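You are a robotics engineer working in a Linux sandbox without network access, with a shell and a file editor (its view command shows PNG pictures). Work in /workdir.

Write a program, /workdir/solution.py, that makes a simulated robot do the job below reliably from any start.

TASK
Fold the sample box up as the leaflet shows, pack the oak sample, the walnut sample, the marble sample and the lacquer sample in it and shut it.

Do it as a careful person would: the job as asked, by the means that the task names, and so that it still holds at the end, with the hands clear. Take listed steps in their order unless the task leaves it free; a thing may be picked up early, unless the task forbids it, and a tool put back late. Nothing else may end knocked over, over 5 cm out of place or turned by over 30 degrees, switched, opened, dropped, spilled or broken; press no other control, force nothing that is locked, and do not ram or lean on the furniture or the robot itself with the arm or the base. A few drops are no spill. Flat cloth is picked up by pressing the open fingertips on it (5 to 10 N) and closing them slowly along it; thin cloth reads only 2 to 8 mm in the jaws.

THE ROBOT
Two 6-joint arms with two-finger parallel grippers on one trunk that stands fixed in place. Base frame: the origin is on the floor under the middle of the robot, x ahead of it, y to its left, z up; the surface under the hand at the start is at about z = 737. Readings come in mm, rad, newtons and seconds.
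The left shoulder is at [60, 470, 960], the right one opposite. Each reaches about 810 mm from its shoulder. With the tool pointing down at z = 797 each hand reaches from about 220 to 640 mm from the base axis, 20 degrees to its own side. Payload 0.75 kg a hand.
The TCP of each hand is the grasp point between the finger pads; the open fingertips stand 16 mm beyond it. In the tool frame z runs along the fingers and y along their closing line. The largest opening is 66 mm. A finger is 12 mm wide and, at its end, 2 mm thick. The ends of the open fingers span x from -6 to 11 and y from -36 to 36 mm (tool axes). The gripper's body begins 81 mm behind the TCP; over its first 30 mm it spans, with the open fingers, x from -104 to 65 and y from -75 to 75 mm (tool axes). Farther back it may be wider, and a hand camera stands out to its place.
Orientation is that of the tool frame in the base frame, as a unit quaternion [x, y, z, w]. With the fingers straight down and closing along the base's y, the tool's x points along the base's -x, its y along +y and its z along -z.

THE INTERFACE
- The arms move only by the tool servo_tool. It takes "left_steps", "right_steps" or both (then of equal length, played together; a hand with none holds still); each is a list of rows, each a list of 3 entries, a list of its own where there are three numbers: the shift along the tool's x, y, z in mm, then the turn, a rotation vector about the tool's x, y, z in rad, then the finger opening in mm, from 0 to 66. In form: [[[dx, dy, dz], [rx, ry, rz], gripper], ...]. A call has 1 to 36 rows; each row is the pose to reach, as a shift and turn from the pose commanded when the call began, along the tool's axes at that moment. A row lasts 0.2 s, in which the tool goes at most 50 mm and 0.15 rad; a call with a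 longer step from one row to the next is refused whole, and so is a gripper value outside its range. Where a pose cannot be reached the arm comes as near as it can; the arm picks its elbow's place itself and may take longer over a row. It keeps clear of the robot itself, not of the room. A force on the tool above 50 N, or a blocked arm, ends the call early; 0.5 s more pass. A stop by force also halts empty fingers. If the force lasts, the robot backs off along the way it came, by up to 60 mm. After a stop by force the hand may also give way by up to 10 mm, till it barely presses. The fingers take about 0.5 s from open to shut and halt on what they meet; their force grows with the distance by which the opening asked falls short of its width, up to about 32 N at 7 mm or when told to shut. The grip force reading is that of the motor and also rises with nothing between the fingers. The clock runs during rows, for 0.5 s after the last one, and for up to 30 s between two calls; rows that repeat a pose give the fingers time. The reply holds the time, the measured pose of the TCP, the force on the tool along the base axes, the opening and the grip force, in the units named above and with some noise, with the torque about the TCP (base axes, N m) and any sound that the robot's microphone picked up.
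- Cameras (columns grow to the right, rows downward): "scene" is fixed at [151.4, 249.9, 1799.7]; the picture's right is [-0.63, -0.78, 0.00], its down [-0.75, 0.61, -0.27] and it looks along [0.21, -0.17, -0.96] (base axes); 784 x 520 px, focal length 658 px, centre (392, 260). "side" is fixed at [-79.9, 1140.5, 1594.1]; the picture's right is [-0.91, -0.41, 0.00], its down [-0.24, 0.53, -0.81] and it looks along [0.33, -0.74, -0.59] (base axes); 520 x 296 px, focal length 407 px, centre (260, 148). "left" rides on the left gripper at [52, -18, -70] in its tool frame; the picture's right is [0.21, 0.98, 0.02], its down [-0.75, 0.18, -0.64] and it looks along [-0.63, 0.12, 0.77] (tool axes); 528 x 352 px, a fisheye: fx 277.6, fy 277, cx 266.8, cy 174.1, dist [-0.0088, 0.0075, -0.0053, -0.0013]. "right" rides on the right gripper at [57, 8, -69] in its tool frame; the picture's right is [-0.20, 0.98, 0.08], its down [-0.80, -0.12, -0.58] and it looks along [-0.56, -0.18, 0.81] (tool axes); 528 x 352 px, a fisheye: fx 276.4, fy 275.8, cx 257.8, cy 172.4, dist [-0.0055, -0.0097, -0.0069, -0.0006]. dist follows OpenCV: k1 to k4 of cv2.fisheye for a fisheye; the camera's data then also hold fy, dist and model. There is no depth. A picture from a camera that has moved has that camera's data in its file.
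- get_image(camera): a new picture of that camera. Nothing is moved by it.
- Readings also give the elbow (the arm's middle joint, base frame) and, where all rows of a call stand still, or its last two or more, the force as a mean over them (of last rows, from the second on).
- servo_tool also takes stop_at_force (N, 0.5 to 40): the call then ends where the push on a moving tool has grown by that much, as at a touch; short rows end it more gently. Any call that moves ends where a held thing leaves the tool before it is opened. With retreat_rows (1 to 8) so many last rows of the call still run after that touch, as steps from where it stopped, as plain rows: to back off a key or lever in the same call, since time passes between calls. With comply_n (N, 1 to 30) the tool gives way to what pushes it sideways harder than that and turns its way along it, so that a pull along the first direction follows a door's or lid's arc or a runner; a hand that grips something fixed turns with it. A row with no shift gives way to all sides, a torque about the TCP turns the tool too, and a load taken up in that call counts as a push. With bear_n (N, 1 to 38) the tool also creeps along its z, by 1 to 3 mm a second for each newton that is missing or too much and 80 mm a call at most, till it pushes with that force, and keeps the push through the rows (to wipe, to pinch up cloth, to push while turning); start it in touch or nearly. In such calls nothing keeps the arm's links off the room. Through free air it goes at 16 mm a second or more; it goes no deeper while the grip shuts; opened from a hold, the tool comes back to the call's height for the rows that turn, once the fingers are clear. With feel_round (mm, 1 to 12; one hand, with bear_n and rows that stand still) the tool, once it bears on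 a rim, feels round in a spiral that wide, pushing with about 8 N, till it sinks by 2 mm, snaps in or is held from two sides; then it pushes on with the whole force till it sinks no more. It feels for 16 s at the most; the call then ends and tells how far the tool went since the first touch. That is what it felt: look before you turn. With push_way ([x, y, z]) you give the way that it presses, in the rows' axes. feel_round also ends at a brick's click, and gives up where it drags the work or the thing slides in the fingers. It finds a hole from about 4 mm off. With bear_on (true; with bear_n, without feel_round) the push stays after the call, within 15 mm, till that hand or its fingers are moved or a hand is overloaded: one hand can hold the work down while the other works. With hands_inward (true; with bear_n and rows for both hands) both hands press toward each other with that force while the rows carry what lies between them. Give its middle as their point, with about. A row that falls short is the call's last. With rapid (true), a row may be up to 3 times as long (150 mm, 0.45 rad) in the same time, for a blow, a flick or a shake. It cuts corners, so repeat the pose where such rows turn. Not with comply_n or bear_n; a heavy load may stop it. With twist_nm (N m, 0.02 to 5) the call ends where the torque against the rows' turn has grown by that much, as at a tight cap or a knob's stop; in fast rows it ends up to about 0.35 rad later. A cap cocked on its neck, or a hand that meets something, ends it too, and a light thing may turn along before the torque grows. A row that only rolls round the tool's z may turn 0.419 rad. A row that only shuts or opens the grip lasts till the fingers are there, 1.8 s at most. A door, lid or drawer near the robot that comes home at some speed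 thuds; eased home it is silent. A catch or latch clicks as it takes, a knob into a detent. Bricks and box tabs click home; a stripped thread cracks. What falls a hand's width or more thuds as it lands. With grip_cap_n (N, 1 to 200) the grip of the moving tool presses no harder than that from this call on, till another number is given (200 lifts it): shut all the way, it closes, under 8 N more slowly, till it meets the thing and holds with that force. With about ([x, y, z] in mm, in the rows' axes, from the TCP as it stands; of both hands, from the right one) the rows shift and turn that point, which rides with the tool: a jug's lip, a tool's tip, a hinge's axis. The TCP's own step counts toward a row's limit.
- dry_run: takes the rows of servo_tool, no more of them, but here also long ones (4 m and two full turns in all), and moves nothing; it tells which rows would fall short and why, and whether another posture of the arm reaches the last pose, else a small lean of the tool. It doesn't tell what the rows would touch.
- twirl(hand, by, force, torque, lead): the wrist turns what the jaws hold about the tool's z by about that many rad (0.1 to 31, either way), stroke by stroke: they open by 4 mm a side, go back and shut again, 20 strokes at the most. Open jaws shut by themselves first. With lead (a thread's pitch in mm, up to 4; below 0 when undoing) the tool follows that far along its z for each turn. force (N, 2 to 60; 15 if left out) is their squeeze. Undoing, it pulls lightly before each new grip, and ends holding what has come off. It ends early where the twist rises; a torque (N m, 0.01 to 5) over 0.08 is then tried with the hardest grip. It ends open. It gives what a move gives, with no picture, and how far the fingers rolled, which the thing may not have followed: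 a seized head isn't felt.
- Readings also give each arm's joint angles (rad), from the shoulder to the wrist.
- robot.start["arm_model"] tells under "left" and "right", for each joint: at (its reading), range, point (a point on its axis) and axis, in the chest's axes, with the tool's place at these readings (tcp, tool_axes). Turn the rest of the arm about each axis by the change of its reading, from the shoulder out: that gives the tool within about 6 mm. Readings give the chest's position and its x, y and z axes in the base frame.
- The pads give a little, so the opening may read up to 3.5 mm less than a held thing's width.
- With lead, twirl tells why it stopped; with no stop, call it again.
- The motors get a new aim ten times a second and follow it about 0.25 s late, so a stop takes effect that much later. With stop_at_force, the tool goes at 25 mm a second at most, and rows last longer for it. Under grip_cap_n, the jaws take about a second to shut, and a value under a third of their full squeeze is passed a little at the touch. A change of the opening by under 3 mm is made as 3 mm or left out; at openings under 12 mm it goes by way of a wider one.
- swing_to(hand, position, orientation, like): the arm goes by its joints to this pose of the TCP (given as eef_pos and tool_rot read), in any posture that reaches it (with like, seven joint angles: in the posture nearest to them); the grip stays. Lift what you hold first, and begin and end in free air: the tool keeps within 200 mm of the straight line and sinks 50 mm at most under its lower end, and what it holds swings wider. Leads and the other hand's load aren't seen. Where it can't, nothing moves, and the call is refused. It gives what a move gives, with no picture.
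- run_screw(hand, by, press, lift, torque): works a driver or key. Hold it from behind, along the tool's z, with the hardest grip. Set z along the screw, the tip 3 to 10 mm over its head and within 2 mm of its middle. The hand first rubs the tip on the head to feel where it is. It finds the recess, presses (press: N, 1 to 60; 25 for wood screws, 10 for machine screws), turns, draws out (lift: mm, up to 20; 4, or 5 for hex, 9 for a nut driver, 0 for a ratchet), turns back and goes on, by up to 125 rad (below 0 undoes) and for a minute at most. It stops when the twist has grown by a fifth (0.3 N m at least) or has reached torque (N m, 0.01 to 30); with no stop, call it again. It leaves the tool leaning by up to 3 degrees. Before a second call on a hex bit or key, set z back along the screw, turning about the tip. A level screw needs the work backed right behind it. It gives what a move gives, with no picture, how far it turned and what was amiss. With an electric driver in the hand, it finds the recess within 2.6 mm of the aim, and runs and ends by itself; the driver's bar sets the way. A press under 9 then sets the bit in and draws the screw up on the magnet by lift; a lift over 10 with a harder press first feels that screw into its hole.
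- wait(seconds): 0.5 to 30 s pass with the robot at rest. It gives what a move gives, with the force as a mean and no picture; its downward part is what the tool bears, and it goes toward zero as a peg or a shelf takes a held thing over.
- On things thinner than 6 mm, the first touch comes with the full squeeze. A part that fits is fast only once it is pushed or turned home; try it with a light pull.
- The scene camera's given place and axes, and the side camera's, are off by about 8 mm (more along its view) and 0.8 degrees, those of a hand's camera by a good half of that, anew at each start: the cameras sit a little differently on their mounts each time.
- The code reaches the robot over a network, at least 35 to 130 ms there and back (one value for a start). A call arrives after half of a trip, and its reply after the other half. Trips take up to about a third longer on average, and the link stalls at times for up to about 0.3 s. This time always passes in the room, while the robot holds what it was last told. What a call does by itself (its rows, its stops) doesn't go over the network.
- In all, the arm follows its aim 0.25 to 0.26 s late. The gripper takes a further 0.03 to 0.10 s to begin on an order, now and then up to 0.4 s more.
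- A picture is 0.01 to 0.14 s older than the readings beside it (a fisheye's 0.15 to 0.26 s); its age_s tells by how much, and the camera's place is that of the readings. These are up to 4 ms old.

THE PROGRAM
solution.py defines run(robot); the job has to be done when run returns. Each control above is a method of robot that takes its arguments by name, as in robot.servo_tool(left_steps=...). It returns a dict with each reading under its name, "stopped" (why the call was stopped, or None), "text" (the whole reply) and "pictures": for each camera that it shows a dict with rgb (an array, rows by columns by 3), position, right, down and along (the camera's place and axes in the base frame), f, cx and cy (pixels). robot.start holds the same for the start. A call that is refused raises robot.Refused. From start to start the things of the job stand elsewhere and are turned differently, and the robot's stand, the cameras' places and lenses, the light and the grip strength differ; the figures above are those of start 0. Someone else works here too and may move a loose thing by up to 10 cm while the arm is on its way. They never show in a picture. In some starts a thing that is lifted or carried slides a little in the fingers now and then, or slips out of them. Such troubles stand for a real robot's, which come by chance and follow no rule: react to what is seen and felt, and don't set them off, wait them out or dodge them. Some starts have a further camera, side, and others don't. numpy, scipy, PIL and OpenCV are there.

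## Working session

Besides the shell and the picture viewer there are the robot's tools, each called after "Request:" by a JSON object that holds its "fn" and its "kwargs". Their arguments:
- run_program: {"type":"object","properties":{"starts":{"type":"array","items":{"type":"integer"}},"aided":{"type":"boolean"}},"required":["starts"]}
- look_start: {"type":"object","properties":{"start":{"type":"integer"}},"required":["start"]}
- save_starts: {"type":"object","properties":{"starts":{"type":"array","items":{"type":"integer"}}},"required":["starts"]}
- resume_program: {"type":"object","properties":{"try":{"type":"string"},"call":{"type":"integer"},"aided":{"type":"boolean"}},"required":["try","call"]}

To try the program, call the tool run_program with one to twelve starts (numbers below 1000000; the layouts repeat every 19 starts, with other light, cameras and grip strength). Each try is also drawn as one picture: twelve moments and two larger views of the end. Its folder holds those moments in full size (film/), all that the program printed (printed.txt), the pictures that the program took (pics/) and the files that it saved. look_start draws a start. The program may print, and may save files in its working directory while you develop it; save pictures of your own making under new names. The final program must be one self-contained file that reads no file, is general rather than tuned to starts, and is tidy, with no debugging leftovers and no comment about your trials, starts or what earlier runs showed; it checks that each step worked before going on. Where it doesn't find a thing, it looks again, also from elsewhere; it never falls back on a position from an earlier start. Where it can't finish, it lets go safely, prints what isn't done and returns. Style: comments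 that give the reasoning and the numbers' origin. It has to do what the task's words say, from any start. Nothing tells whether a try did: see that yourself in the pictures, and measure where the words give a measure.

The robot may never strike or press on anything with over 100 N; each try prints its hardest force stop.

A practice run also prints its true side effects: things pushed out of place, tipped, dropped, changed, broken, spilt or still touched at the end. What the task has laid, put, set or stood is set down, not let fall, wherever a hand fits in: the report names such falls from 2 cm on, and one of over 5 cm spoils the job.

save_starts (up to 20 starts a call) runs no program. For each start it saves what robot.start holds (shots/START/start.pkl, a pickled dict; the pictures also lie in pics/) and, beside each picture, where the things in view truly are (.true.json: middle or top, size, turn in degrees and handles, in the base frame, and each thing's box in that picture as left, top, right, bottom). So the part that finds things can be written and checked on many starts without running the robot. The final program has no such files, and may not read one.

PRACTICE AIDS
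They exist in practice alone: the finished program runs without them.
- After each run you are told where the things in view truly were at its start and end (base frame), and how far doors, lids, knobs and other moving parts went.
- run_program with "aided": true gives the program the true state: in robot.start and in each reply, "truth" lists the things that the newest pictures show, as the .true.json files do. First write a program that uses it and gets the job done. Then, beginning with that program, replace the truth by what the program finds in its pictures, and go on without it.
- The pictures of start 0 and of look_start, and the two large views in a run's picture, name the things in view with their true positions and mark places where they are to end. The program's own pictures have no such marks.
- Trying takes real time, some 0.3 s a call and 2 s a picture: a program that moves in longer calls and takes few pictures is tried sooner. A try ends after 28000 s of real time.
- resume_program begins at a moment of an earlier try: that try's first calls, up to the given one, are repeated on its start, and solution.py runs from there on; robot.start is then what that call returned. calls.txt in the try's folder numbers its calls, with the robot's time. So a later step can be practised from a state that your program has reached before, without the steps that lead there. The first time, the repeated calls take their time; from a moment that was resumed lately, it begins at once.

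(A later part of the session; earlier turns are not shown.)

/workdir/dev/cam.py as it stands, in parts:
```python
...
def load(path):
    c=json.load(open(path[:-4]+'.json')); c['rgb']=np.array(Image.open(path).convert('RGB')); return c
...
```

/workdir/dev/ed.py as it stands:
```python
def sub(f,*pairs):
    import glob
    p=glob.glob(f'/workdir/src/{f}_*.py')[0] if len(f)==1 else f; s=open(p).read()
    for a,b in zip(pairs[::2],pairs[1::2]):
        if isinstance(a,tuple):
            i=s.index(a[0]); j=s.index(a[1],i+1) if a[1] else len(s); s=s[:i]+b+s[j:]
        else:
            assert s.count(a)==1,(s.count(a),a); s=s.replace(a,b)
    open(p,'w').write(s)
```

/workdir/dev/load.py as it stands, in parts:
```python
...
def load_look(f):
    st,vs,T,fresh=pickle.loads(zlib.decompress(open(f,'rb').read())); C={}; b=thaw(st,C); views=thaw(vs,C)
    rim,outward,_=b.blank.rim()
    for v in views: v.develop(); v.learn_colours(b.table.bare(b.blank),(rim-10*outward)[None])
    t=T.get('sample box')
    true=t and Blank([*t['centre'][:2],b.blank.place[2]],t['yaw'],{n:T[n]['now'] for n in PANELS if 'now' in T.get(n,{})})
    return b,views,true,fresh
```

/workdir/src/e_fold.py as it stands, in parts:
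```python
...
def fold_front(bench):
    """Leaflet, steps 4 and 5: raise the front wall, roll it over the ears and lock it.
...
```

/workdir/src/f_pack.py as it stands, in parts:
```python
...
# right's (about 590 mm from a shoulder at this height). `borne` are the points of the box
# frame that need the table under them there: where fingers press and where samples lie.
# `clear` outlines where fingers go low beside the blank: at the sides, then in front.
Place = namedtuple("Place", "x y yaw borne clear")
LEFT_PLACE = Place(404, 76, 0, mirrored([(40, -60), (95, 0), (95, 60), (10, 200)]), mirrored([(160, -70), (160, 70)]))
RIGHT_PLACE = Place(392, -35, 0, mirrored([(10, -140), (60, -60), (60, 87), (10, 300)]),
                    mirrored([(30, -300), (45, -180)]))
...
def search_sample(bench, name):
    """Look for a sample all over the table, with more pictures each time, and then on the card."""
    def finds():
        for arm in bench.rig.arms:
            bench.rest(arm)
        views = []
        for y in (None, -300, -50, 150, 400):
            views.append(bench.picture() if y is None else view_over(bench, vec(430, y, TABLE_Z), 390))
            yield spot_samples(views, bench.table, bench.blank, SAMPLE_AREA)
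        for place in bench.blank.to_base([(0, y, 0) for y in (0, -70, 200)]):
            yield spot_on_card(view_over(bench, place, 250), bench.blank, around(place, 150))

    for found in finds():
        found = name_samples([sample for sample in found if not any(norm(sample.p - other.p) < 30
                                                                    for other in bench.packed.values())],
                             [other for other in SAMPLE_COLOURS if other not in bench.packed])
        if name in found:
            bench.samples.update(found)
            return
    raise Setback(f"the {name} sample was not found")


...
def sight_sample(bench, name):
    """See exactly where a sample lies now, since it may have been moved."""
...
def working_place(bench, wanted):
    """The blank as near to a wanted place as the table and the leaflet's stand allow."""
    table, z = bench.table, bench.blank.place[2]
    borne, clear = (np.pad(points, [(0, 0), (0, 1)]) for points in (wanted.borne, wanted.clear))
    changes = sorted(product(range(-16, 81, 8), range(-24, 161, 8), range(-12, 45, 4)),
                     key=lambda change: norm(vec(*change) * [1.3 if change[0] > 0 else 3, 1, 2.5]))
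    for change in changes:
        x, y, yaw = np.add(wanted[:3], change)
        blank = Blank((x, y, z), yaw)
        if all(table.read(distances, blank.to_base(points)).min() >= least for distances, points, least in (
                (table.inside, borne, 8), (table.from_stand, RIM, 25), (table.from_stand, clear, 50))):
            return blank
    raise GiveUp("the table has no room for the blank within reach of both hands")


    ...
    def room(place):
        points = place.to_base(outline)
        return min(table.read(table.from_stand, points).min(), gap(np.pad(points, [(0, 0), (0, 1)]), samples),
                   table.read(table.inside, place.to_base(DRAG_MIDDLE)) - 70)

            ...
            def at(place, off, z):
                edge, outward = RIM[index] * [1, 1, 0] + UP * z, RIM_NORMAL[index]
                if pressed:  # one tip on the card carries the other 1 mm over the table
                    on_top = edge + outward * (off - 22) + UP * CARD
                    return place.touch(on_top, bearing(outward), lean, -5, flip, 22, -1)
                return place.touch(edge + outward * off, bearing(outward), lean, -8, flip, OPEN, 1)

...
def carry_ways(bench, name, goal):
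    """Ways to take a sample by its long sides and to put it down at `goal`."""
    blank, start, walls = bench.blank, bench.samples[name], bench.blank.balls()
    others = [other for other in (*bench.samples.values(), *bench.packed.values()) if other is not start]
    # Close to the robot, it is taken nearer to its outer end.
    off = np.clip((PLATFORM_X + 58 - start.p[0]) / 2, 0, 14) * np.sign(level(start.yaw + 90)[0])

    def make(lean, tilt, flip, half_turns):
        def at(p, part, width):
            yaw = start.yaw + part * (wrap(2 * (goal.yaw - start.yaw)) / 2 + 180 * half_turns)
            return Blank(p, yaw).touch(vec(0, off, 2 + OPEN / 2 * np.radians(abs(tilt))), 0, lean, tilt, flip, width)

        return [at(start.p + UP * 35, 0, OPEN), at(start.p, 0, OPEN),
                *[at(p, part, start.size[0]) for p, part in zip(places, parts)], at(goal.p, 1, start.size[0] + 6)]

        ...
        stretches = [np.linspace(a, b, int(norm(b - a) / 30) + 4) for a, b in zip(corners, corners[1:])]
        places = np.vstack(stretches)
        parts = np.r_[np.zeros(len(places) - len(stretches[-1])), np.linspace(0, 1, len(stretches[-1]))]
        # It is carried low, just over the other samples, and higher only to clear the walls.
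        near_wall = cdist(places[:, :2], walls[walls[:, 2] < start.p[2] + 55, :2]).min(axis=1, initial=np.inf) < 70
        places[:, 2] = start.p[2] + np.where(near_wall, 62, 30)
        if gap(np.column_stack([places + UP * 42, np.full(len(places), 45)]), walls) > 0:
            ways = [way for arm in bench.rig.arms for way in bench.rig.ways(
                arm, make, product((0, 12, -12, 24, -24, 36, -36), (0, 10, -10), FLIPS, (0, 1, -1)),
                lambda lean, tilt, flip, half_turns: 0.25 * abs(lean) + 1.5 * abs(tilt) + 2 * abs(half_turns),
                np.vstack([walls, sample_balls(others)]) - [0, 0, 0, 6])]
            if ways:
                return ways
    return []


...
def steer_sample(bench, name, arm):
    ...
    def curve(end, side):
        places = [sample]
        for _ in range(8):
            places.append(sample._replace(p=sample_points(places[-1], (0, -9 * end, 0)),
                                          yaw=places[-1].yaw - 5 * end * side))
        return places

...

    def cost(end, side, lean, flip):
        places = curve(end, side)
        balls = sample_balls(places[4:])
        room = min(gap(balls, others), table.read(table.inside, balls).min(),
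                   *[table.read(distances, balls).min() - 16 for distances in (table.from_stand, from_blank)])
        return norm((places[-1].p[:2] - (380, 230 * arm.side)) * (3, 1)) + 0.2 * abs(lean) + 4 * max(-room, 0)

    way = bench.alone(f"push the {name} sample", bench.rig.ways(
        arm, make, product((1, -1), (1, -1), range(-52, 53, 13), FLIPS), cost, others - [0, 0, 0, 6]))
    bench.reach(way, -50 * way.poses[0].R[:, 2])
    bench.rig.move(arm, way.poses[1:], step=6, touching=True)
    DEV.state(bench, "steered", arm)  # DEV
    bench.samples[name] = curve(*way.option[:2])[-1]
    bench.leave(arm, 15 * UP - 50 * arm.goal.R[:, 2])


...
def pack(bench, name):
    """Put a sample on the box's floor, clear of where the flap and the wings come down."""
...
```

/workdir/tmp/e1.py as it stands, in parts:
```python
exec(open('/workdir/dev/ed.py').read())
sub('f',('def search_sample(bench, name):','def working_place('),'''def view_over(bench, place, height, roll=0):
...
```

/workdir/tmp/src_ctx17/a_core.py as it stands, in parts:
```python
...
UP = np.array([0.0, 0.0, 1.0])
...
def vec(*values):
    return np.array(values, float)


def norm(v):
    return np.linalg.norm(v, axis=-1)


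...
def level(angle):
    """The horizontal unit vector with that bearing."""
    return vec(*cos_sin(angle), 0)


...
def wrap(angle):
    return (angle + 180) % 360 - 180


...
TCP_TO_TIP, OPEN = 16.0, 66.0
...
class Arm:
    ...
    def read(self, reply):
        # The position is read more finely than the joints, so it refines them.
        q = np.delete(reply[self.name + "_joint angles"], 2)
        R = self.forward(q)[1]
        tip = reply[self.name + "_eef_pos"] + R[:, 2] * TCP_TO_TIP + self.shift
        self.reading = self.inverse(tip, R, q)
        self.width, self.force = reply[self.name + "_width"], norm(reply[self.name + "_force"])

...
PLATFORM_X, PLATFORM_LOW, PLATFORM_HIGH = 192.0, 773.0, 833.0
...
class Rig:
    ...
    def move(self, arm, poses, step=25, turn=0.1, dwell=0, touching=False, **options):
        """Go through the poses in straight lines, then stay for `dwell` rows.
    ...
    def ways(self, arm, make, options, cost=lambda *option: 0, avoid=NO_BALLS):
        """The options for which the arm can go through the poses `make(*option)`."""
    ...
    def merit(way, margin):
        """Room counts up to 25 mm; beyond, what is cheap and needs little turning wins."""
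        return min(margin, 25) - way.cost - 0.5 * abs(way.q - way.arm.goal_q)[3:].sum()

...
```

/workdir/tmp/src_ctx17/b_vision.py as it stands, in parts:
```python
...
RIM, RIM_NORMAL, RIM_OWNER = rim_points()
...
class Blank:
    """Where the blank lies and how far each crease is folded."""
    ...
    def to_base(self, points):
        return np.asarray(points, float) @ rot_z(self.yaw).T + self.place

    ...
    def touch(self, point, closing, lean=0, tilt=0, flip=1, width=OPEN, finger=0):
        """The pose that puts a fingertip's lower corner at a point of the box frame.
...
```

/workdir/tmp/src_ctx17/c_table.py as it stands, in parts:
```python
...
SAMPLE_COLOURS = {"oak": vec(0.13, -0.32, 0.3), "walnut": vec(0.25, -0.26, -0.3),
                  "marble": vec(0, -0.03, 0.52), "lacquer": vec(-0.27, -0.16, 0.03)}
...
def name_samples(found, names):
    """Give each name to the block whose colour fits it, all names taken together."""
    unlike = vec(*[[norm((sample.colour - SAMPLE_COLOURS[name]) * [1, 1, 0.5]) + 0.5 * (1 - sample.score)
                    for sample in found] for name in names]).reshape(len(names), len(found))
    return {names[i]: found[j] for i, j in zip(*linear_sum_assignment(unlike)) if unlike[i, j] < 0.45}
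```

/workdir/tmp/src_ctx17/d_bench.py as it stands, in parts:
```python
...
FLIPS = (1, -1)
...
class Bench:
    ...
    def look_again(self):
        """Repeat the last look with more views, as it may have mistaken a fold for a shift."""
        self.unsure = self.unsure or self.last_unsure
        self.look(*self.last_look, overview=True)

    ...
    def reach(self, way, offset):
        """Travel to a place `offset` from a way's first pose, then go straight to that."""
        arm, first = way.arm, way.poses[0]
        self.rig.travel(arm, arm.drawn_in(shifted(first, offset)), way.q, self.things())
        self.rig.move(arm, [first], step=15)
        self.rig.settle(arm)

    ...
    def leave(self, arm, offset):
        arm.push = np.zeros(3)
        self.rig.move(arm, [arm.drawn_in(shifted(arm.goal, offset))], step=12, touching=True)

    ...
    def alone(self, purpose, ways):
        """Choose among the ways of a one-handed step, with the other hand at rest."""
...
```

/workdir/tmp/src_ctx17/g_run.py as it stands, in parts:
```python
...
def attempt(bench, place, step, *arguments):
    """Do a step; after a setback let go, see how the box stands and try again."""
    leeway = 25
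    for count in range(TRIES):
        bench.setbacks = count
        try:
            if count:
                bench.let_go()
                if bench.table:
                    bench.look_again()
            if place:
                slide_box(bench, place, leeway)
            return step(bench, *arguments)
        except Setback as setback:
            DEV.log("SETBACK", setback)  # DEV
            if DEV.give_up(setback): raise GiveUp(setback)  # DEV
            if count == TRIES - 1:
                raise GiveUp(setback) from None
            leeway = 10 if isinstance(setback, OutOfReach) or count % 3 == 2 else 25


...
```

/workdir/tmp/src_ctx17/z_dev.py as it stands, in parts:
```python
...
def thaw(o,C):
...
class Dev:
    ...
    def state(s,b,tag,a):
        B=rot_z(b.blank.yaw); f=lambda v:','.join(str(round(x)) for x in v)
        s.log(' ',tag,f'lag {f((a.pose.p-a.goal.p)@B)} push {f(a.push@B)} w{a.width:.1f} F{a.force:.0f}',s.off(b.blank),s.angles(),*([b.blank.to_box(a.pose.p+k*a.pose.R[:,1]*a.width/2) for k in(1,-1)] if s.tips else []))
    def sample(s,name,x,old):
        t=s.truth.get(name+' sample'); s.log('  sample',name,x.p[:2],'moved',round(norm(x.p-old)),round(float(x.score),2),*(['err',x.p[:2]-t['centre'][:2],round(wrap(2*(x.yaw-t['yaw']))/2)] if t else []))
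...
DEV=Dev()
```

```bash
cd /workdir && sed -n 196,316p src/e_fold.py; cat src/d_bench.py | sed -n 95,330p
```

```text
        bench.look(arm, edge[1] * 0.7)
    check(bench, ear, least, 110)


def front_strip(wall, curl, along, off):
    """Point in the box frame, `along` the inner wall and `off` its outer face.

    `wall` is the front wall's angle and `curl` the sum of the two creases at its top,
    of which the outer one takes about a third.
    """
    top = curl / 3
    out, z = (48.1 * cos_sin(wall) + 6.9 * cos_sin(wall + top) + along * cos_sin(wall + curl)
              + off * cos_sin(wall + curl - 90))
    return vec(0, -86.5 - out, CARD / 2 + z)


def straddle(blank, rear, front, lean, flip):
    """The pose with one fingertip on each of two points in the box's middle plane."""
    tilt = bearing((front - rear)[1:] * [-1, 1])
    return blank.touch(rear, -90, lean, tilt, flip, norm(front - rear), -1)


def fold_front(bench):
    """Leaflet, steps 4 and 5: raise the front wall, roll it over the ears and lock it.

    The back of one finger pushes the strip up and over. Then the other finger backs
    the wall, and the jaws close the inner wall on it.
    """
    blank, rig, arm = bench.blank, bench.rig, bench.rig.right
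    creases = ("front wall", "wall top", "inner wall")
    if rig.clicks:  # it clicked home before a setback
        note_locked(bench)
        return bench.look(arm, -60)
    pry(bench, arm, "inner wall", 46.5, (0,), 12)

    def make(x, lean, flip):
        # The strip may start half folded. The fingertip leads it once it slopes by less than
        # 36 degrees, and keeps the wall short of upright, or that would wedge between the sides.
        wall_now, curl_now = blank.angle["front wall"], max(sum(map(blank.angle.get, creases[1:])), 25)
        path = [(0, curl_now - 18, 54, -40, 0), (0, curl_now - 10, 37, -40, 0)] + [
            (wall, max(curl, curl_now), along, tilt, width) for wall, curl, along, tilt, width in (
                (10, 32, 33, -40, 20), (25, 38, 32, -38, 50), (40, 44, 32, -36, 62), (57, 48, 32, -36, 62),
                (72, 52, 33, -36, 62), (84, 55, 35, -36, 62), (86, 72, 37, -36, 62), (84, 95, 37, -36, 62))]
        rising = [blank.touch(front_strip(max(wall, wall_now), curl, along, 3), -90, lean, tilt, flip, width, -1)
                  for wall, curl, along, tilt, width in path]
        if curl_now > 95:  # a push on the inner wall would only curl it more: push the wall itself
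            rising = [blank.touch(front_strip(wall, 0, -27, 1.5), -90, lean, -40, flip, OPEN, 1)
                      for wall in np.linspace(wall_now - 10, 80, len(path))]
        closing = [straddle(blank, front_strip(89 - short, max(curl, curl_now), 37, 1.5) + (0, -1, 3),
                            vec(0, -88 - short, 19.5), lean, flip)
                   for curl, short in ((105, 7), (120, 7), (135, 7), (150, 6), (165, 4), (180, 2))]
        # It works off the middle, to leave room for the other hand on the wall.
        return [shifted(pose, level(blank.yaw) * x) for pose in (*rising, *closing, rocked(blank, closing[-1], 18))]

    def press(lean, tilt, flip):
        R = rot_z(blank.yaw) @ hand_axes(0, lean, tilt, flip)
        return [Pose(blank.to_base((-60, -82.5, z)) - back * R[:, 2], R, 0)  # the soft arm is commanded to the last
                for z, back in ((62, 25), (62, 0), (53, 0), (25, 0))]

    bench.rest(arm)
    presses = rig.ways(rig.left, press, product((12, 20, 28), (20, 26, 34, 42), FLIPS),
                       lambda lean, tilt, flip: 0.5 * abs(lean - 18) + 0.5 * abs(tilt - 26))
    ways, thumbs = [], {}
    for way in rig.ways(arm, make, product((35, 48, 60), LEANS, FLIPS), lambda x, lean, flip: 0.4 * x + 0.6 * abs(lean),
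                        sample_balls(bench.samples.values())):
        # The other hand holds the floor down for the first 13 poses, comes to the wall
        # at the last but one and presses on it at the last.
        balls = np.split(way.balls, len(way.poses))
        beside = [thumb for thumb in presses if rig.apart(arm, balls[-2], thumb.balls) > 0
                  and rig.apart(arm, balls[-1], np.split(thumb.balls, 2)[1]) > -4]
        if beside:
            thumbs[way.option] = rig.best(beside, "press on the front wall")
            ways.append(way._replace(balls=np.vstack(balls[:13]), cost=way.cost + thumbs[way.option].cost))
    way = bench.held("fold the front wall", ways, on_card(40, 65, 110), [-110])
    DEV.mark(bench, 9, "front")  # DEV
    bench.reach(way, -55 * way.poses[0].R[:, 2])
    bench.expect(dict(zip(creases, (65, 25, 80))))
    rig.move(arm, way.poses[1:8], step=6, touching=True, grip_cap_n=200)
    DEV.state(bench, "up", arm)  # DEV
    # The ears are in the way till they have been pressed down. The jaws must wait for that,
    # or the fingertip would slide up to the crease, where it has no leverage.
    arm.push = -6 * UP
    for pose in way.poses[8:-1]:
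        if pose is way.poses[-5]:
            bench.rest(bench.holder)
        for part in between(arm.goal, [pose], 6, 0.1):
            rig.move(arm, [part])
            arm.push = -UP * np.interp(arm.pose.p[2] - part.p[2], [0, 6, 14], [3, 7, 22])
        DEV.state(bench, "curl", arm)  # DEV
    rig.move(arm, [opened(arm.goal, 0)], dwell=3)
    DEV.state(bench, "pinch", arm)  # DEV
    if arm.width > 13:  # the tabs have jammed on the floor; tipping the wall out lifts them
        upright, arm.push = arm.goal, -3 * UP
        for pose in (swung(upright, blank.to_base((0, -88, 0)), tipped(blank.yaw - 90, 14)), upright):
            rig.move(arm, [pose], turn=0.05, dwell=3)
            DEV.state(bench, "unjam", arm)  # DEV
    if 5 < arm.width < 21:
        lock_front(bench, thumbs[way.option])
    if rig.clicks:
        note_locked(bench)
    else:
        arm.push = np.zeros(3)
        rig.move(arm, way.poses[-4:8:-1], step=6, touching=True)
    bench.leave(arm, UP * 65)
    bench.look(arm, -60)
    if not rig.clicks:
        raise Setback("the front wall's tabs did not click home")
    check(bench, "front wall", 80, 100)


def note_locked(bench):
    """With the tabs home, the sides and the front stand square, which pictures could not tell."""
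    bench.blank.angle.update({panel: 89.5 for panel in PANELS if re.search("side|front|top|inner", panel)})
    bench.unsure, bench.last_unsure = {}, {}


def rocked(blank, pose, angle):
    """Shut jaws on the front wall, tipped inward about its top."""
    return swung(opened(pose, 0), blank.to_base((0, -88, 49)), tipped(blank.yaw + 90, angle))



        ways = self.rig.ways(arm, make, product((-140, -110, -40, 40, 110, 200), (0, 15, 30), FLIPS),
                             lambda y, lean, flip: 0.5 * lean + 0.02 * abs(y), self.things())
        if ways:
            way = self.alone("touch the card", ways)
            self.reach(way, UP * 60)
            arm.push = -10 * UP
            self.rig.move(arm, way.poses[1:], step=4, dwell=1)
            self.touches.append((arm, arm.reading))
            DEV.state(self, "touch", arm)  # DEV
            self.leave(arm, UP * 80)

    def expect(self, angles):
        """Note where creases should come to rest; the next look measures them."""
        for panel, angle in angles.items():
            self.unsure[panel] = max(angle + 25, self.blank.angle[panel] + 10, self.unsure.get(panel, 0))
        self.blank.angle.update(angles)

    def look(self, arm, y, z=20, spread=80, height=240, overview=False):
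        """Measure the box from two places over a point on its middle line."""
        self.last_look = arm, y, z, spread, height
        eyes = [self.blank.to_base((x, y + aside * arm.side, z + height))
                for x, aside in ((-spread, -30), (spread, 70))]
        eyes.sort(key=lambda eye: norm(eye - arm.goal.p))
        views = [self.view_from(arm, eye, self.blank.to_base((0, y, z))) for eye in eyes]
        if overview:
            views += [self.view_from(arm, self.blank.to_base((x, 70, 300)), self.blank.to_base((0, 120, 0)))
                      for x in (70, -70)]
        DEV.before(self, views)  # DEV
        found = self.blank.folded({})
        share = track(views, found, self.unsure, self.table)
        guesses = []
        if share < 0.88:  # it may have been shifted
            guesses = [self.blank.slid(level(angle) * 28, 0, UP) for angle in range(0, 360, 60)]
        if share < 0.65:
            guesses.append(self.blank.folded({}))
            search_blank(views + [self.picture()], guesses[-1], self.blank.yaw + np.arange(-60, 61, 4))
        to_beat = max(share + 0.07, 0.68)
        for guess in guesses:
            matched = track(views, guess, self.unsure, self.table)
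            if matched > to_beat:
                found, share, to_beat = guess, matched, matched
        DEV.after(found, share)  # DEV
        if share < 0.5:
            raise Setback("the box was not recognised")
        self.blank.place, self.blank.yaw, self.blank.angle = found.place, found.yaw, found.angle
        self.last_unsure, self.unsure = self.unsure or self.last_unsure, {}

    def look_again(self):
        """Repeat the last look with more views, as it may have mistaken a fold for a shift."""
        self.unsure = self.unsure or self.last_unsure
        self.look(*self.last_look, overview=True)

    def rest(self, arm):
        """Take a hand out of the other's way and out of the scene camera's sight."""
        if arm is self.holder:
            self.release()

        def make(y, z):
            return [Pose(vec(290, y * arm.side, z), hand_axes(90), OPEN)]

        way = self.rig.best(self.rig.ways(arm, make, product((380, 480), (960, 1040)),
                                          lambda y, z: 0.02 * (y + z), self.things()), "rest")
        if norm(arm.goal.p - way.poses[0].p) > 20:
            self.rig.travel(arm, way.poses[0], way.q, self.things())

    def reach(self, way, offset):
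        """Travel to a place `offset` from a way's first pose, then go straight to that."""
        arm, first = way.arm, way.poses[0]
        self.rig.travel(arm, arm.drawn_in(shifted(first, offset)), way.q, self.things())
        self.rig.move(arm, [first], step=15)
        self.rig.settle(arm)

    def skim(self, arm, poses):
        """Feel for the table at the first pose, then go on just above it.

        The fingertips are grippy, so one that drags on the table jams and has to be raised.
        """
        arm.push = -12 * UP
        self.rig.move(arm, poses[:1], dwell=1)
        arm.push, height = np.zeros(3), arm.pose.p[2] - arm.goal.p[2] + 0.6
        trim, last = -0.6, poses[0]
        for pose in between(arm.goal, poses[1:], 12, 0.1):
            for _ in range(4):
                self.rig.move(arm, [shifted(pose, UP * (height + trim))], step=6, turn=0.04, touching=True)
                lag = arm.pose.p - pose.p
                trim = np.clip(trim - 0.6 * (lag[2] - height), -4, 4)
                if norm(lag[:2]) < 5.5:
                    break
                height += 0.3
                self.rig.move(arm, [shifted(last, UP * (height + trim + 3)), shifted(last, UP * (height + trim))],
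                              touching=True)
            else:
                return
            last = pose

    def drag(self, arm, poses):
        """Come down on card at the first pose, then go on with a light pressure on it.

        An arm that lags also presses harder, so the lag is turned into a push ahead.
        """
        self.rig.move(arm, poses[:1], step=5, touching=True)
        arm.push = -8 * UP
        self.rig.move(arm, poses[:1])
        height = arm.pose.p[2] - arm.goal.p[2]
        for pose in between(arm.goal, poses[1:], 15, 0.1):
            lag = np.inf
            while lag > 9:
                self.rig.move(arm, [shifted(pose, UP * height)], step=6)
                short = (pose.p - arm.pose.p) * [1, 1, 0]
                lag = norm(short)
                arm.push = arm.push + 0.25 * short * (lag > 4.5)
                if norm(arm.push[:2]) > 14:
                    arm.push = np.zeros(3)
                    self.rig.move(arm, [shifted(arm.goal, -short)], touching=True)
                    return

    def leave(self, arm, offset):
        arm.push = np.zeros(3)
        self.rig.move(arm, [arm.drawn_in(shifted(arm.goal, offset))], step=12, touching=True)

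    def release(self):
        if self.holder:
            arm, self.holder = self.holder, None
            self.leave(arm, UP * (self.blank.place[2] + 80 - arm.goal.p[2]))

    def alone(self, purpose, ways):
        """Choose among the ways of a one-handed step, with the other hand at rest."""
        if self.holder:
            self.let_go()
        if ways:
            arm = max(ways, key=lambda way: self.rig.merit(way, way.margin)).arm
            self.rest(self.rig.other(arm))
            ways = [way for way in ways if way.arm is arm]
        return self.rig.best(ways, purpose)

    def holds(self, arm, spots):
        """Ways to press both fingertips on one of some spots of the box frame, the first ones best."""
        def make(spot, closing, lean, flip, width):
            pose = self.blank.touch(vec(*spot), closing, lean * arm.side, 0, flip, width)
            return [shifted(pose, UP * 10), pose]

        return self.rig.ways(
            arm, make, product(spots, (0, 30 * arm.side), (0, 15, 28, 40, 50), FLIPS, (OPEN, 24)),
            lambda spot, closing, lean, flip, width: 3 * spots.index(spot) + 0.05 * lean - 0.1 * width,
            self.things()[norm(self.things()[:, :3] - self.blank.to_base(WALL_TOP)) > 60]
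            if WALL_TOP in spots else self.things())

    def held(self, purpose, ways, spots, look_at):
        """Choose a way and a hold that keep clear of each other, and hold the box down.

        Returns the way as it is after a look at the box in that hold.
        """
        rig = self.rig
        holder = rig.other(rig.best(ways, purpose).arm)
        holds = self.holds(holder, spots)
        if not holds:
            raise OutOfReach(f"no hand reaches to hold the box to {purpose}")

        def in_place(hold):
            return (self.holder is holder and norm(hold.poses[1].p - holder.goal.p) < 12
                    and abs(hold.q - holder.goal_q).max() < 0.12 and hold.poses[1].width == holder.goal.width)

        def room(way, hold):
            return min(way.margin, hold.margin + 10, rig.apart(way.arm, way.balls, hold.balls) + 10)

        way, hold = max(product(ways, holds), key=lambda pair: (
            rig.merit(pair[0], room(*pair)) - pair[1].cost + 10 * in_place(pair[1])))
        DEV.log("held", purpose, way.option, round(way.margin), hold.option, round(hold.margin), round(room(way, hold)), in_place(hold))  # DEV
        if room(way, hold) < -10:
            raise OutOfReach(f"the hands are in each other's way to {purpose}")
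        if not in_place(hold):
            self.rest(way.arm)
            self.release()
            self.reach(hold, UP * (70 - hold.option[0][2]))
            self.holder, holder.push = holder, -UP * HOLD_FORCE
            rig.move(holder, hold.poses[1:])
            self.look(way.arm, *look_at)
        return way._replace(poses=way.make(*way.option))

    def withdraw(self, arm):
        if arm is not self.holder and (arm.goal.p[2] < self.blank.place[2] + 60
                                       or gap(arm.balls(arm.q, arm.width), self.things()) < 15):
            arm.push = np.zeros(3)
            self.rig.move(arm, [opened(shifted(arm.pose, UP * 4), arm.goal.width)], touching=True)
            self.rig.move(arm, [opened(arm.goal, arm.width + 20)], dwell=2, touching=True, grip_cap_n=200)
            self.leave(arm, 20 * UP - 50 * arm.goal.R[:, 2])
        self.rest(arm)

    def let_go(self):
        """Free both hands from whatever they touch: the holding one last, unless it is in the way."""
        first, last = sorted(self.rig.arms, key=lambda arm: arm is self.holder)
        try:
            self.withdraw(first)
            self.withdraw(last)
        except Setback:
            self.withdraw(last)
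            self.withdraw(first)


HOLD_FORCE = 22  # the table's friction then takes some 10 N sideways
WALL_TOP = (0, -83, 51)  # the middle of the locked front wall's top


def on_card(*ys, x=0):
    return [(x, y, 2) for y in ys]
```

```bash
cd /workdir && cat > /tmp/f.py <<'EOF'
exec(open('/workdir/dev/load.py').read())
b,views,true,fresh=load_look('runs/131_start2007/look_0618.pkz')
DEV.log=lambda *a:None
class Stop(Exception): pass
def held(purpose,ways,spots,look): raise Stop(max([w.margin for w in ways],default=-1))
b.held=held; b.rest=lambda a:None
def pry(*a): pass
S=dict(b.samples); print({n:(s.p.round(),s.yaw) for n,s in S.items()}, b.blank.angle)
for samples in (S,{}):
  b.samples=samples
  for yaw in (8,16,20):
    print('yaw',yaw, 'samples',bool(samples))
    for y in (41,31,21,11,1):
        row=[]
        for x in (408,416,424,432,440):
            b.blank.place=vec(x,y,b.blank.place[2]); b.blank.yaw=yaw
            try: fold_front(b)
            except Stop as e: row.append(round(e.args[0]))
        print(y,row)
EOF
python3 /tmp/f.py
```

```text
{'oak': (array([ 590., -200.,  739.]), np.float64(-63.004161605913396)), 'walnut': (array([ 630., -110.,  739.]), np.float64(-57.72435568542238)), 'marble': (array([ 680., -190.,  739.]), np.float64(-65.69545073406329)), 'lacquer': (array([590., 240., 739.]), np.float64(246.54097591853844))} {'floor': 0.0, 'front wall': 0.0, 'wall top': np.float64(3.997717677041754), 'inner wall': np.float64(13.494669480884077), 'back wall': 0.0, 'lid': 0.0, 'flap': 0.0, 'right side': np.float64(79.75469355380369), 'left side': np.float64(81.37972808809391), 'right front ear': np.float64(90.97618993438593), 'left front ear': np.float64(87.0), 'right back ear': np.float64(94.35377800630576), 'left back ear': np.float64(92.35421225642038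), 'right wing': 0.0, 'left wing': 0.0}
yaw 8 samples True
41 [11, 6, -1, -1, -1]
31 [20, 15, 10, 4, -1]
21 [27, 23, 19, 13, 8]
11 [27, 28, 26, 22, 17]
1 [28, 29, 28, 29, 24]
yaw 16 samples True
41 [10, -1, -1, -1, -1]
31 [19, 14, 8, -1, -1]
21 [27, 22, 16, 10, -1]
11 [31, 23, 16, 9, 3]
1 [31, 23, 15, 8, 1]
yaw 20 samples True
41 [-1, -1, -1, -1, -1]
31 [7, 0, -1, -1, -1]
21 [12, 6, 2, -1, -1]
11 [15, 9, 2, -1, -1]
1 [22, 15, 9, 3, -1]
yaw 8 samples False
41 [11, 6, -1, -1, -1]
31 [20, 15, 10, 4, -1]
21 [27, 23, 19, 13, 8]
11 [27, 28, 26, 22, 17]
1 [28, 29, 28, 29, 24]
yaw 16 samples False
41 [10, -1, -1, -1, -1]
31 [19, 14, 8, -1, -1]
21 [27, 22, 17, 12, -1]
11 [32, 29, 25, 20, 15]
1 [32, 32, 32, 28, 23]
yaw 20 samples False
41 [-1, -1, -1, -1, -1]
31 [7, 0, -1, -1, -1]
21 [16, 11, 4, -1, -1]
11 [24, 19, 14, 8, 1]
1 [31, 26, 22, 16, 11]
```

```bash
cd /workdir && cat > /tmp/f.py <<'EOF'
exec(open('/workdir/dev/load.py').read())
import os
for d in sorted(glob.glob('runs/1[123]*_start*')):
    n=int(d.split('start')[1])
    if n%19 not in (5,10,12) or not os.path.exists(d+'/state_9.pkz'): continue
    st=pickle.loads(zlib.decompress(open(d+'/state_9.pkz','rb').read()))[0]
    b=thaw(st,{})
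    g=working_place(b,RIGHT_PLACE)
    P=[(-10,-140),(-60,-60),(-60,-82),(-60,87),(-10,300),(48,-88),(-90,-88)]
    print(d,n%19,g.place[:2],g.yaw,b.table.read(b.table.inside,g.to_base([(x,y,0) for x,y in P])).round(),'stand',b.table.read(b.table.from_stand,g.to_base(RIM)).min().round())
EOF
python3 /tmp/f.py
```

```text
runs/116_start12 12 [424.  21.] 16 [ 11.  11.  -5.  86. 230.  87. -35.] stand 99.0
runs/117_start12 12 [424.  21.] 16 [ 11.  11.  -5.  86. 231.  87. -35.] stand 97.0
runs/117_start5 5 [400. -11.] 8 [ 14.  11.  -5.  85. 234.  92. -29.] stand 88.0
runs/118_start24 5 [400. -11.] 8 [ 14.  11.  -5.  85. 235.  89. -29.] stand 92.0
runs/118_start31 12 [424.  21.] 16 [ 11.  11.  -5.  86. 230.  87. -35.] stand 103.0
runs/122_start48 10 [392. -35.] 0 [ 11.  32.  18. 128. 261.  88. -14.] stand 60.0
runs/122_start50 12 [424.  21.] 16 [ 11.  11.  -5.  86. 230.  87. -35.] stand 103.0
runs/125_start62 5 [400. -19.] 8 [ 11.  10. -11.  83. 229.  85. -35.] stand 96.0
runs/128_start86 10 [392. -35.] 0 [ 11.  32.  18. 132. 266.  88. -14.] stand 60.0
runs/128_start88 12 [424.  21.] 16 [ 14.  11.  -5.  88. 233.  88. -35.] stand 99.0
runs/129_start81 5 [400. -19.] 8 [ 11.  11.  -7.  85. 230.  86. -34.] stand 96.0
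runs/131_start2000 5 [400. -19.] 8 [ 10.  10. -11.  82. 228.  85. -35.] stand 96.0
runs/131_start2007 12 [424.  21.] 16 [ 14.  11.  -5.  87. 230.  88. -35.] stand 96.0
```

```bash
cd /workdir && cat > /tmp/e.py <<'EOF'
exec(open('/workdir/dev/ed.py').read())
sub('f', '''# frame that need the table under them there: where fingers press and where samples lie.
# `clear` outlines where fingers go low beside the blank: at the sides, then in front.
Place = namedtuple("Place", "x y yaw borne clear")
''', '''# frame that have to be `inset` mm within the table's edge: where fingers press and samples lie.
# `clear` outlines where fingers go low beside the blank: at the sides, then in front.
Place = namedtuple("Place", "x y yaw borne clear inset", defaults=[8])
''',
'''                (table.inside, borne, 8), (table.from_stand, RIM, 25), (table.from_stand, clear, 50))):''',
'''                (table.inside, borne, wanted.inset), (table.from_stand, RIM, 25), (table.from_stand, clear, 50))):''',
'''            bench.samples.update(found)
''', '''            # The others only help to tell it apart; they may be out of sight in these pictures.
            bench.samples[name] = found[name]
''',
'''    # Close to the robot, it is taken nearer to its outer end.
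    off = np.clip((PLATFORM_X + 58 - start.p[0]) / 2, 0, 14) * np.sign(level(start.yaw + 90)[0])
''', '''    # Close to the robot or at arm's length, it is taken toward the end that is easier to get at.
    along, inward = level(start.yaw + 90), min([arm.shoulder - start.p for arm in bench.rig.arms], key=norm)
    off = (np.clip((PLATFORM_X + 58 - start.p[0]) / 2, 0, 14) * np.sign(along[0])
           + np.clip(norm(inward[:2]) - 690, 0, 18) * np.sign(along @ inward))
''',
'''product((0, 12, -12, 24, -24, 36, -36), (0, 10, -10), FLIPS, (0, 1, -1)),''',
'''product(range(-48, 49, 12), (0, 10, -10), FLIPS, (0, 1, -1)),''',
'''    way = bench.alone(f"push the {name} sample", bench.rig.ways(
        arm, make, product((1, -1), (1, -1), range(-52, 53, 13), FLIPS), cost, others - [0, 0, 0, 6]))
    bench.reach(way, -50 * way.poses[0].R[:, 2])
    bench.rig.move(arm, way.poses[1:], step=6, touching=True)
    DEV.state(bench, "steered", arm)  # DEV
    bench.samples[name] = curve(*way.option[:2])[-1]
    bench.leave(arm, 15 * UP - 50 * arm.goal.R[:, 2])
''', '''    ways = bench.rig.ways(arm, make, product((1, -1), (1, -1), range(-52, 53, 13), FLIPS), cost, others - [0, 0, 0, 6])
    if ways:
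        way = bench.alone(f"push the {name} sample", ways)
        bench.reach(way, -50 * way.poses[0].R[:, 2])
        bench.rig.move(arm, way.poses[1:], step=6, touching=True)
        DEV.state(bench, "steered", arm)  # DEV
        bench.samples[name] = curve(*way.option[:2])[-1]
        bench.leave(arm, 15 * UP - 50 * arm.goal.R[:, 2])
''')
sub('g', '''                if bench.table:
                    bench.look_again()
''', '''                if bench.table:
                    bench.look_again()
            if count % 4 == 3:  # someone may have moved a sample into the way
                for name in list(bench.samples):
                    sight_sample(bench, name)
''',
'''            leeway = 10 if isinstance(setback, OutOfReach) or count % 3 == 2 else 25
''', '''            leeway = 10 if count % 3 == 2 else 25
            if place and isinstance(setback, OutOfReach):  # the box has to come closer, even if it juts out more
                leeway, place = 0, place._replace(inset=max(place.inset - 3, -10))
''')
EOF
python3 /tmp/e.py; grep -n "self.samples" src/d_bench.py; sed -n '/^def slide_box/,/^def clear_samples/p' src/f_pack.py
```

```text
24:        self.samples, self.packed, self.put_aside = {}, {}, set()
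33:        return np.vstack([self.blank.balls(), sample_balls(self.samples.values())])
def slide_box(bench, wanted, leeway):
    """Bring the box to a working place, unless it is within `leeway` mm of it."""
    blank, goal, jammed = bench.blank, working_place(bench, wanted), []

    def astray():
        return max(norm(goal.place - blank.place), 3 * abs(wrap(goal.yaw - blank.yaw)))

    for count in range(10):
        if astray() < (8 + count if count else leeway):
            break
        DEV.log("goal", goal.place, goal.yaw)  # DEV
        clear_samples(bench, [wanted, RIGHT_PLACE])
        if not (haul_box(bench, goal) or push_blank(bench, goal, jammed)):
            break
    if astray() > 30:
        raise Setback("the blank does not get to its place")


def clear_samples(bench, stops):
```

```bash
cd /workdir && cat > /tmp/e.py <<'EOF'
exec(open('/workdir/dev/ed.py').read())
sub('f', '''    for found in finds():
        found = name_samples([sample for sample in found if not any(norm(sample.p - other.p) < 30
                                                                    for other in bench.packed.values())],
                             [other for other in SAMPLE_COLOURS if other not in bench.packed])
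        if name in found:
            # The others only help to tell it apart; they may be out of sight in these pictures.
''', '''    known = {other: sample.p for other, sample in {**bench.samples, **bench.packed}.items() if other != name}
    for found in finds():
        found = name_samples([sample for sample in found if all(norm(sample.p - p) > 30 for p in known.values())],
                             [other for other in SAMPLE_COLOURS if other not in known])
        if name in found:
''')
EOF
python3 /tmp/e.py; cat > /tmp/f.py <<'EOF'
exec(open('/workdir/dev/load.py').read())
st=pickle.loads(zlib.decompress(open('runs/131_start2000/state_14.pkz','rb').read()))[0]
b=thaw(st,{})
print(b.rig.right.shoulder,b.rig.right.shift,b.table.z)
DEV.log=lambda *a:None
class Stop(Exception): pass
def carry(bench,name,goal,ways):
    w=max(ways,key=lambda w:bench.rig.merit(w,w.margin)); print('   carry',w.arm.name,w.option,round(w.margin),'to',goal.p.round()); bench.samples[name]=goal
def sight_sample(*a): pass
def steer_sample(*a): print('   steer')
S=dict(b.samples)
for x,y,yaw in [(612,-48,126),(632,-49,123),(655,-45,128),(682,-35,130),(690,-25,130),(700,-20,128),(682,-35,145),(660,-35,110),(700,-100,126),(640,20,126),(680,100,126)]:
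    b.samples=dict(S); b.packed={}
    b.samples['oak']=S['oak']._replace(p=vec(x,y,S['oak'].p[2]),yaw=yaw)
    print((x,y,yaw),[round(norm((a.shoulder-b.samples['oak'].p)[:2])) for a in b.rig.arms]); t=time.time()
    try: pack(b,'oak')
    except Setback as e: print('   ',e)
    print('   t',round(time.time()-t,1))
EOF
python3 /tmp/f.py
```

```text
[  60.  -470.   959.9] [0.08 0.25 0.72] 745.0222464000893
(612, -48, 126) [757, 695]
   carry right (36, 10, -1, 0) 2 to [428.  25. 748.]
   t 0.2
(632, -49, 123) [772, 710]
   carry right (48, 10, -1, 0) 2 to [363.  16. 748.]
   t 0.5
(655, -45, 128) [787, 731]
   carry right (48, 0, -1, 0) 0 to [428.  25. 748.]
   t 0.2
(682, -35, 130) [801, 759]
   steer
    no hand can carry the oak sample
   t 18.8
(690, -25, 130) [801, 771]
   steer
    no hand can carry the oak sample
   t 18.5
(700, -20, 128) [806, 782]
   steer
    no hand can carry the oak sample
   t 18.9
(682, -35, 145) [801, 759]
   steer
    no hand can carry the oak sample
   t 18.0
(660, -35, 110) [784, 741]
   carry right (48, 10, 1, 0) 0 to [580. -30. 745.]
   carry right (-36, -10, 1, 0) 1 to [428.  25. 748.]
   t 2.9
(700, -100, 126) [857, 739]
   steer
    no hand can carry the oak sample
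   t 20.3
(640, 20, 126) [734, 759]
   steer
    no hand can carry the oak sample
   t 16.4
(680, 100, 126) [722, 842]
   steer
    no hand can carry the oak sample
   t 86.3
```

```bash
cd /workdir && cat > /tmp/f.py <<'EOF'
exec(open('/workdir/dev/load.py').read())
import os
# unexplained sample moves in all dev runs
for d in sorted(glob.glob('runs/1[0123]*_start*')):
    last={}
    for f in sorted(glob.glob(d+'/look_*.pkz')):
        try: st,vs,T,fresh=pickle.loads(zlib.decompress(open(f,'rb').read())); b=thaw(st,{})
        except Exception as e: continue
        for n,s in b.samples.items():
            t=T.get(n+' sample')
            if not t or t['n']<int(f[-8:-4])-3: continue
            p=vec(*t['centre'][:2]); e=norm(p-s.p[:2])
            if e>14 and norm(p-last.get(n,0))>5:
                print(d[5:],f[-8:-4],n,s.p[:2].round(),'->',p,round(e),'far',round(min(norm(a.shoulder[:2]-p) for a in b.rig.arms)),'dyaw',round(wrap(2*(s.yaw-t['yaw']))/2),'box',b.blank.place[:2].round(),round(b.blank.yaw)); last[n]=p
EOF
timeout 560 python3 /tmp/f.py
```

```text
102_start10 0379 walnut [600. 120.] -> [611. 134.] 18 far 645 dyaw 18 box [421.  39.] 8
102_start12 0077 walnut [424.  18.] -> [506. -14.] 88 far 638 dyaw -2 box [277. 241.] 42
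116_start1 0079 marble [ 254. -150.] -> [ 312. -120.] 66 far 431 dyaw -1 box [371. 131.] -11
116_start12 1533 oak [ 588. -197.] -> [ 610. -205.] 23 far 611 dyaw -3 box [420.  15.] 12
116_start12 1550 oak [ 599. -212.] -> [ 626. -221.] 28 far 618 dyaw -3 box [418.  14.] 12
116_start12 1573 oak [ 617. -227.] -> [ 643. -241.] 30 far 626 dyaw 0 box [418.  14.] 12
116_start12 1592 oak [ 634. -248.] -> [1106. -928.] 828 far 1142 dyaw -72 box [419.  14.] 12
116_start12 1609 marble [267. 693.] -> [627. 138.] 662 far 657 dyaw -20 box [419.  14.] 12
116_start15 0728 oak [ 590. -320.] -> [ 581. -290.] 31 far 551 dyaw 0 box [403. -21.] 4
116_start8 0636 walnut [ 480. -350.] -> [ 482. -257.] 93 far 473 dyaw -6 box [395. -34.] -1
117_start0 0089 walnut [513. -52.] -> [411. -71.] 104 far 531 dyaw 3 box [493. 228.] 12
118_start23 0096 lacquer [ 332. -158.] -> [ 324. -232.] 75 far 355 dyaw 4 box [409. 119.] 7
118_start23 0517 oak [ 570. -210.] -> [ 634. -181.] 70 far 643 dyaw -2 box [394. -41.] 0
118_start23 0750 walnut [ 286. -290.] -> [ 329. -162.] 134 far 409 dyaw -71 box [404. -21.] 0
118_start26 0706 walnut [ 508. -272.] -> [ 497. -243.] 31 far 492 dyaw -12 box [397. -27.] 1
118_start32 0075 oak [ 464. -225.] -> [ 479. -247.] 27 far 475 dyaw -7 box [482.  36.] 7
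122_start42 0100 oak [ 556. -126.] -> [ 516. -172.] 61 far 545 dyaw -6 box [408. 119.] 7
122_start44 0114 oak [504.  24.] -> [416.  -6.] 93 far 585 dyaw 0 box [350. 306.] 17
122_start44 0167 walnut [ 270. -252.] -> [ 256. -262.] 17 far 286 dyaw -89 box [397. 170.] 4
122_start47 0675 lacquer [ 540. -230.] -> [ 508. -193.] 49 far 527 dyaw -3 box [402. -29.] -1
125_start57 0120 marble [345. -26.] -> [340. -87.] 62 far 474 dyaw 1 box [494. 227.] 12
125_start65 0070 lacquer [ 309. -210.] -> [ 324. -279.] 71 far 326 dyaw 6 box [373. 225.] 8
125_start72 0079 lacquer [ 464. -114.] -> [490. -66.] 55 far 590 dyaw -2 box [472. 232.] 2
125_start73 0162 marble [298.   6.] -> [223.  17.] 76 far 481 dyaw 0 box [475. 245.] -2
128_start79 0084 marble [ 534. -105.] -> [524. -68.] 38 far 614 dyaw -2 box [421. 184.] 4
128_start80 0602 oak [ 572. -204.] -> [ 570. -143.] 61 far 606 dyaw -6 box [396. -30.] 1
128_start81 0308 oak [610. -50.] -> [624. -55.] 15 far 700 dyaw -13 box [410.  64.] 9
128_start86 0701 oak [ 628. -153.] -> [ 638. -142.] 15 far 665 dyaw 4 box [394. -28.] 0
128_start88 0084 walnut [422.  20.] -> [473. -64.] 98 far 579 dyaw -2 box [274. 240.] 42
128_start89 0715 oak [ 470. -242.] -> [ 455. -232.] 18 far 461 dyaw 2 box [403. -19.] -1
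128_start92 0240 marble [600. -60.] -> [619. -58.] 19 far 694 dyaw -1 box [403.  72.] -3
131_start2000 0218 oak [610. -50.] -> [682. -35.] 74 far 759 dyaw -3 box [408. 108.] 20
131_start2007 0089 walnut [424.  18.] -> [491. -52.] 97 far 600 dyaw 5 box [277. 239.] 42
```

```bash
cd /workdir && diff -r tmp/src_ctx17 src | head -120
```

```text
diff -r tmp/src_ctx17/f_pack.py src/f_pack.py
7c7
< # frame that need the table under them there: where fingers press and where samples lie.
---
> # frame that have to be `inset` mm within the table's edge: where fingers press and samples lie.
9c9
< Place = namedtuple("Place", "x y yaw borne clear")
---
> Place = namedtuple("Place", "x y yaw borne clear inset", defaults=[8])
67a68
>     known = {other: sample.p for other, sample in {**bench.samples, **bench.packed}.items() if other != name}
69,71c70,71
<         found = name_samples([sample for sample in found if not any(norm(sample.p - other.p) < 30
<                                                                     for other in bench.packed.values())],
<                              [other for other in SAMPLE_COLOURS if other not in bench.packed])
---
>         found = name_samples([sample for sample in found if all(norm(sample.p - p) > 30 for p in known.values())],
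>                              [other for other in SAMPLE_COLOURS if other not in known])
73c73
<             bench.samples.update(found)
---
>             bench.samples[name] = found[name]
111c111
<                 (table.inside, borne, 8), (table.from_stand, RIM, 25), (table.from_stand, clear, 50))):
---
>                 (table.inside, borne, wanted.inset), (table.from_stand, RIM, 25), (table.from_stand, clear, 50))):
297,298c297,300
<     # Close to the robot, it is taken nearer to its outer end.
<     off = np.clip((PLATFORM_X + 58 - start.p[0]) / 2, 0, 14) * np.sign(level(start.yaw + 90)[0])
---
>     # Close to the robot or at arm's length, it is taken toward the end that is easier to get at.
>     along, inward = level(start.yaw + 90), min([arm.shoulder - start.p for arm in bench.rig.arms], key=norm)
>     off = (np.clip((PLATFORM_X + 58 - start.p[0]) / 2, 0, 14) * np.sign(along[0])
>            + np.clip(norm(inward[:2]) - 690, 0, 18) * np.sign(along @ inward))
320c322
<                 arm, make, product((0, 12, -12, 24, -24, 36, -36), (0, 10, -10), FLIPS, (0, 1, -1)),
---
>                 arm, make, product(range(-48, 49, 12), (0, 10, -10), FLIPS, (0, 1, -1)),
438,444c440,447
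<     way = bench.alone(f"push the {name} sample", bench.rig.ways(
<         arm, make, product((1, -1), (1, -1), range(-52, 53, 13), FLIPS), cost, others - [0, 0, 0, 6]))
<     bench.reach(way, -50 * way.poses[0].R[:, 2])
<     bench.rig.move(arm, way.poses[1:], step=6, touching=True)
<     DEV.state(bench, "steered", arm)  # DEV
<     bench.samples[name] = curve(*way.option[:2])[-1]
<     bench.leave(arm, 15 * UP - 50 * arm.goal.R[:, 2])
---
>     ways = bench.rig.ways(arm, make, product((1, -1), (1, -1), range(-52, 53, 13), FLIPS), cost, others - [0, 0, 0, 6])
>     if ways:
>         way = bench.alone(f"push the {name} sample", ways)
>         bench.reach(way, -50 * way.poses[0].R[:, 2])
>         bench.rig.move(arm, way.poses[1:], step=6, touching=True)
>         DEV.state(bench, "steered", arm)  # DEV
>         bench.samples[name] = curve(*way.option[:2])[-1]
>         bench.leave(arm, 15 * UP - 50 * arm.goal.R[:, 2])
diff -r tmp/src_ctx17/g_run.py src/g_run.py
38a39,41
>             if count % 4 == 3:  # someone may have moved a sample into the way
>                 for name in list(bench.samples):
>                     sight_sample(bench, name)
47c50,52
<             leeway = 10 if isinstance(setback, OutOfReach) or count % 3 == 2 else 25
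---
>             leeway = 10 if count % 3 == 2 else 25
>             if place and isinstance(setback, OutOfReach):  # the box has to come closer, even if it juts out more
>                 leeway, place = 0, place._replace(inset=max(place.inset - 3, -10))
```

```bash
cd /workdir && cat > /tmp/f.py <<'EOF'
exec(open('/workdir/dev/load.py').read())
st=pickle.loads(zlib.decompress(open('runs/131_start2000/state_14.pkz','rb').read()))[0]
b=thaw(st,{}); rig=b.rig; arm=rig.right
print(arm.offset)
for z in (2,6,9):
  for lean in (36,42,48,52,56):
    row=[]
    for flip in FLIPS:
        best=0
        for far in range(690,770,2):
            p=arm.shoulder+level(35)*far; p[2]=b.table.z
            w=rig.ways(arm,lambda:[Blank(p,125).touch(vec(0,0,z),0,lean,0,flip,OPEN)],[()])
            if w: best=(far,round(rig.room(w[0].balls)+10))
        row.append(best)
    print(z,lean,row)
EOF
python3 /tmp/f.py; grep -n "def touch" -A14 src/b_vision.py
```

```text
[-0.01 -0.   -0.    0.04  0.02  0.07]
2 36 [(704, 35), 0]
2 42 [(718, 24), 0]
2 48 [(728, 13), 0]
2 52 [(732, 6), 0]
2 56 [0, 0]
6 36 [(706, 39), 0]
6 42 [(718, 28), 0]
6 48 [(728, 17), 0]
6 52 [(734, 10), 0]
6 56 [0, 0]
9 36 [(706, 42), 0]
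9 42 [(720, 31), 0]
9 48 [(730, 20), 0]
9 52 [(736, 13), 0]
9 56 [0, 0]
240:    def touch(self, point, closing, lean=0, tilt=0, flip=1, width=OPEN, finger=0):
241-        """The pose that puts a fingertip's lower corner at a point of the box frame.
242-
243-        `finger` is 1 for the one on the side of the bearing `closing`, -1 for the
244-        other and 0 for the middle between them.
245-        """
246-        R = hand_axes(closing, lean, tilt, flip)
247-        corner = vec(-6 * np.sign(round(R[2, 0], 2)), finger * flip * width / 2, 0)
248-        return Pose(self.to_base(point - R @ corner), rot_z(self.yaw) @ R, width)
249-
250-    def pinch(self, panel, point, coming_from, lean, flip, width):
251-        """The pose of jaws round a panel; point and bearing are those in the flat blank."""
252-        R, shift = self.frames()[panel]
253-        return Pose(R @ vec(*point, CARD / 2) + shift, R @ hand_axes(coming_from, lean, -90, flip), width)
254-
```

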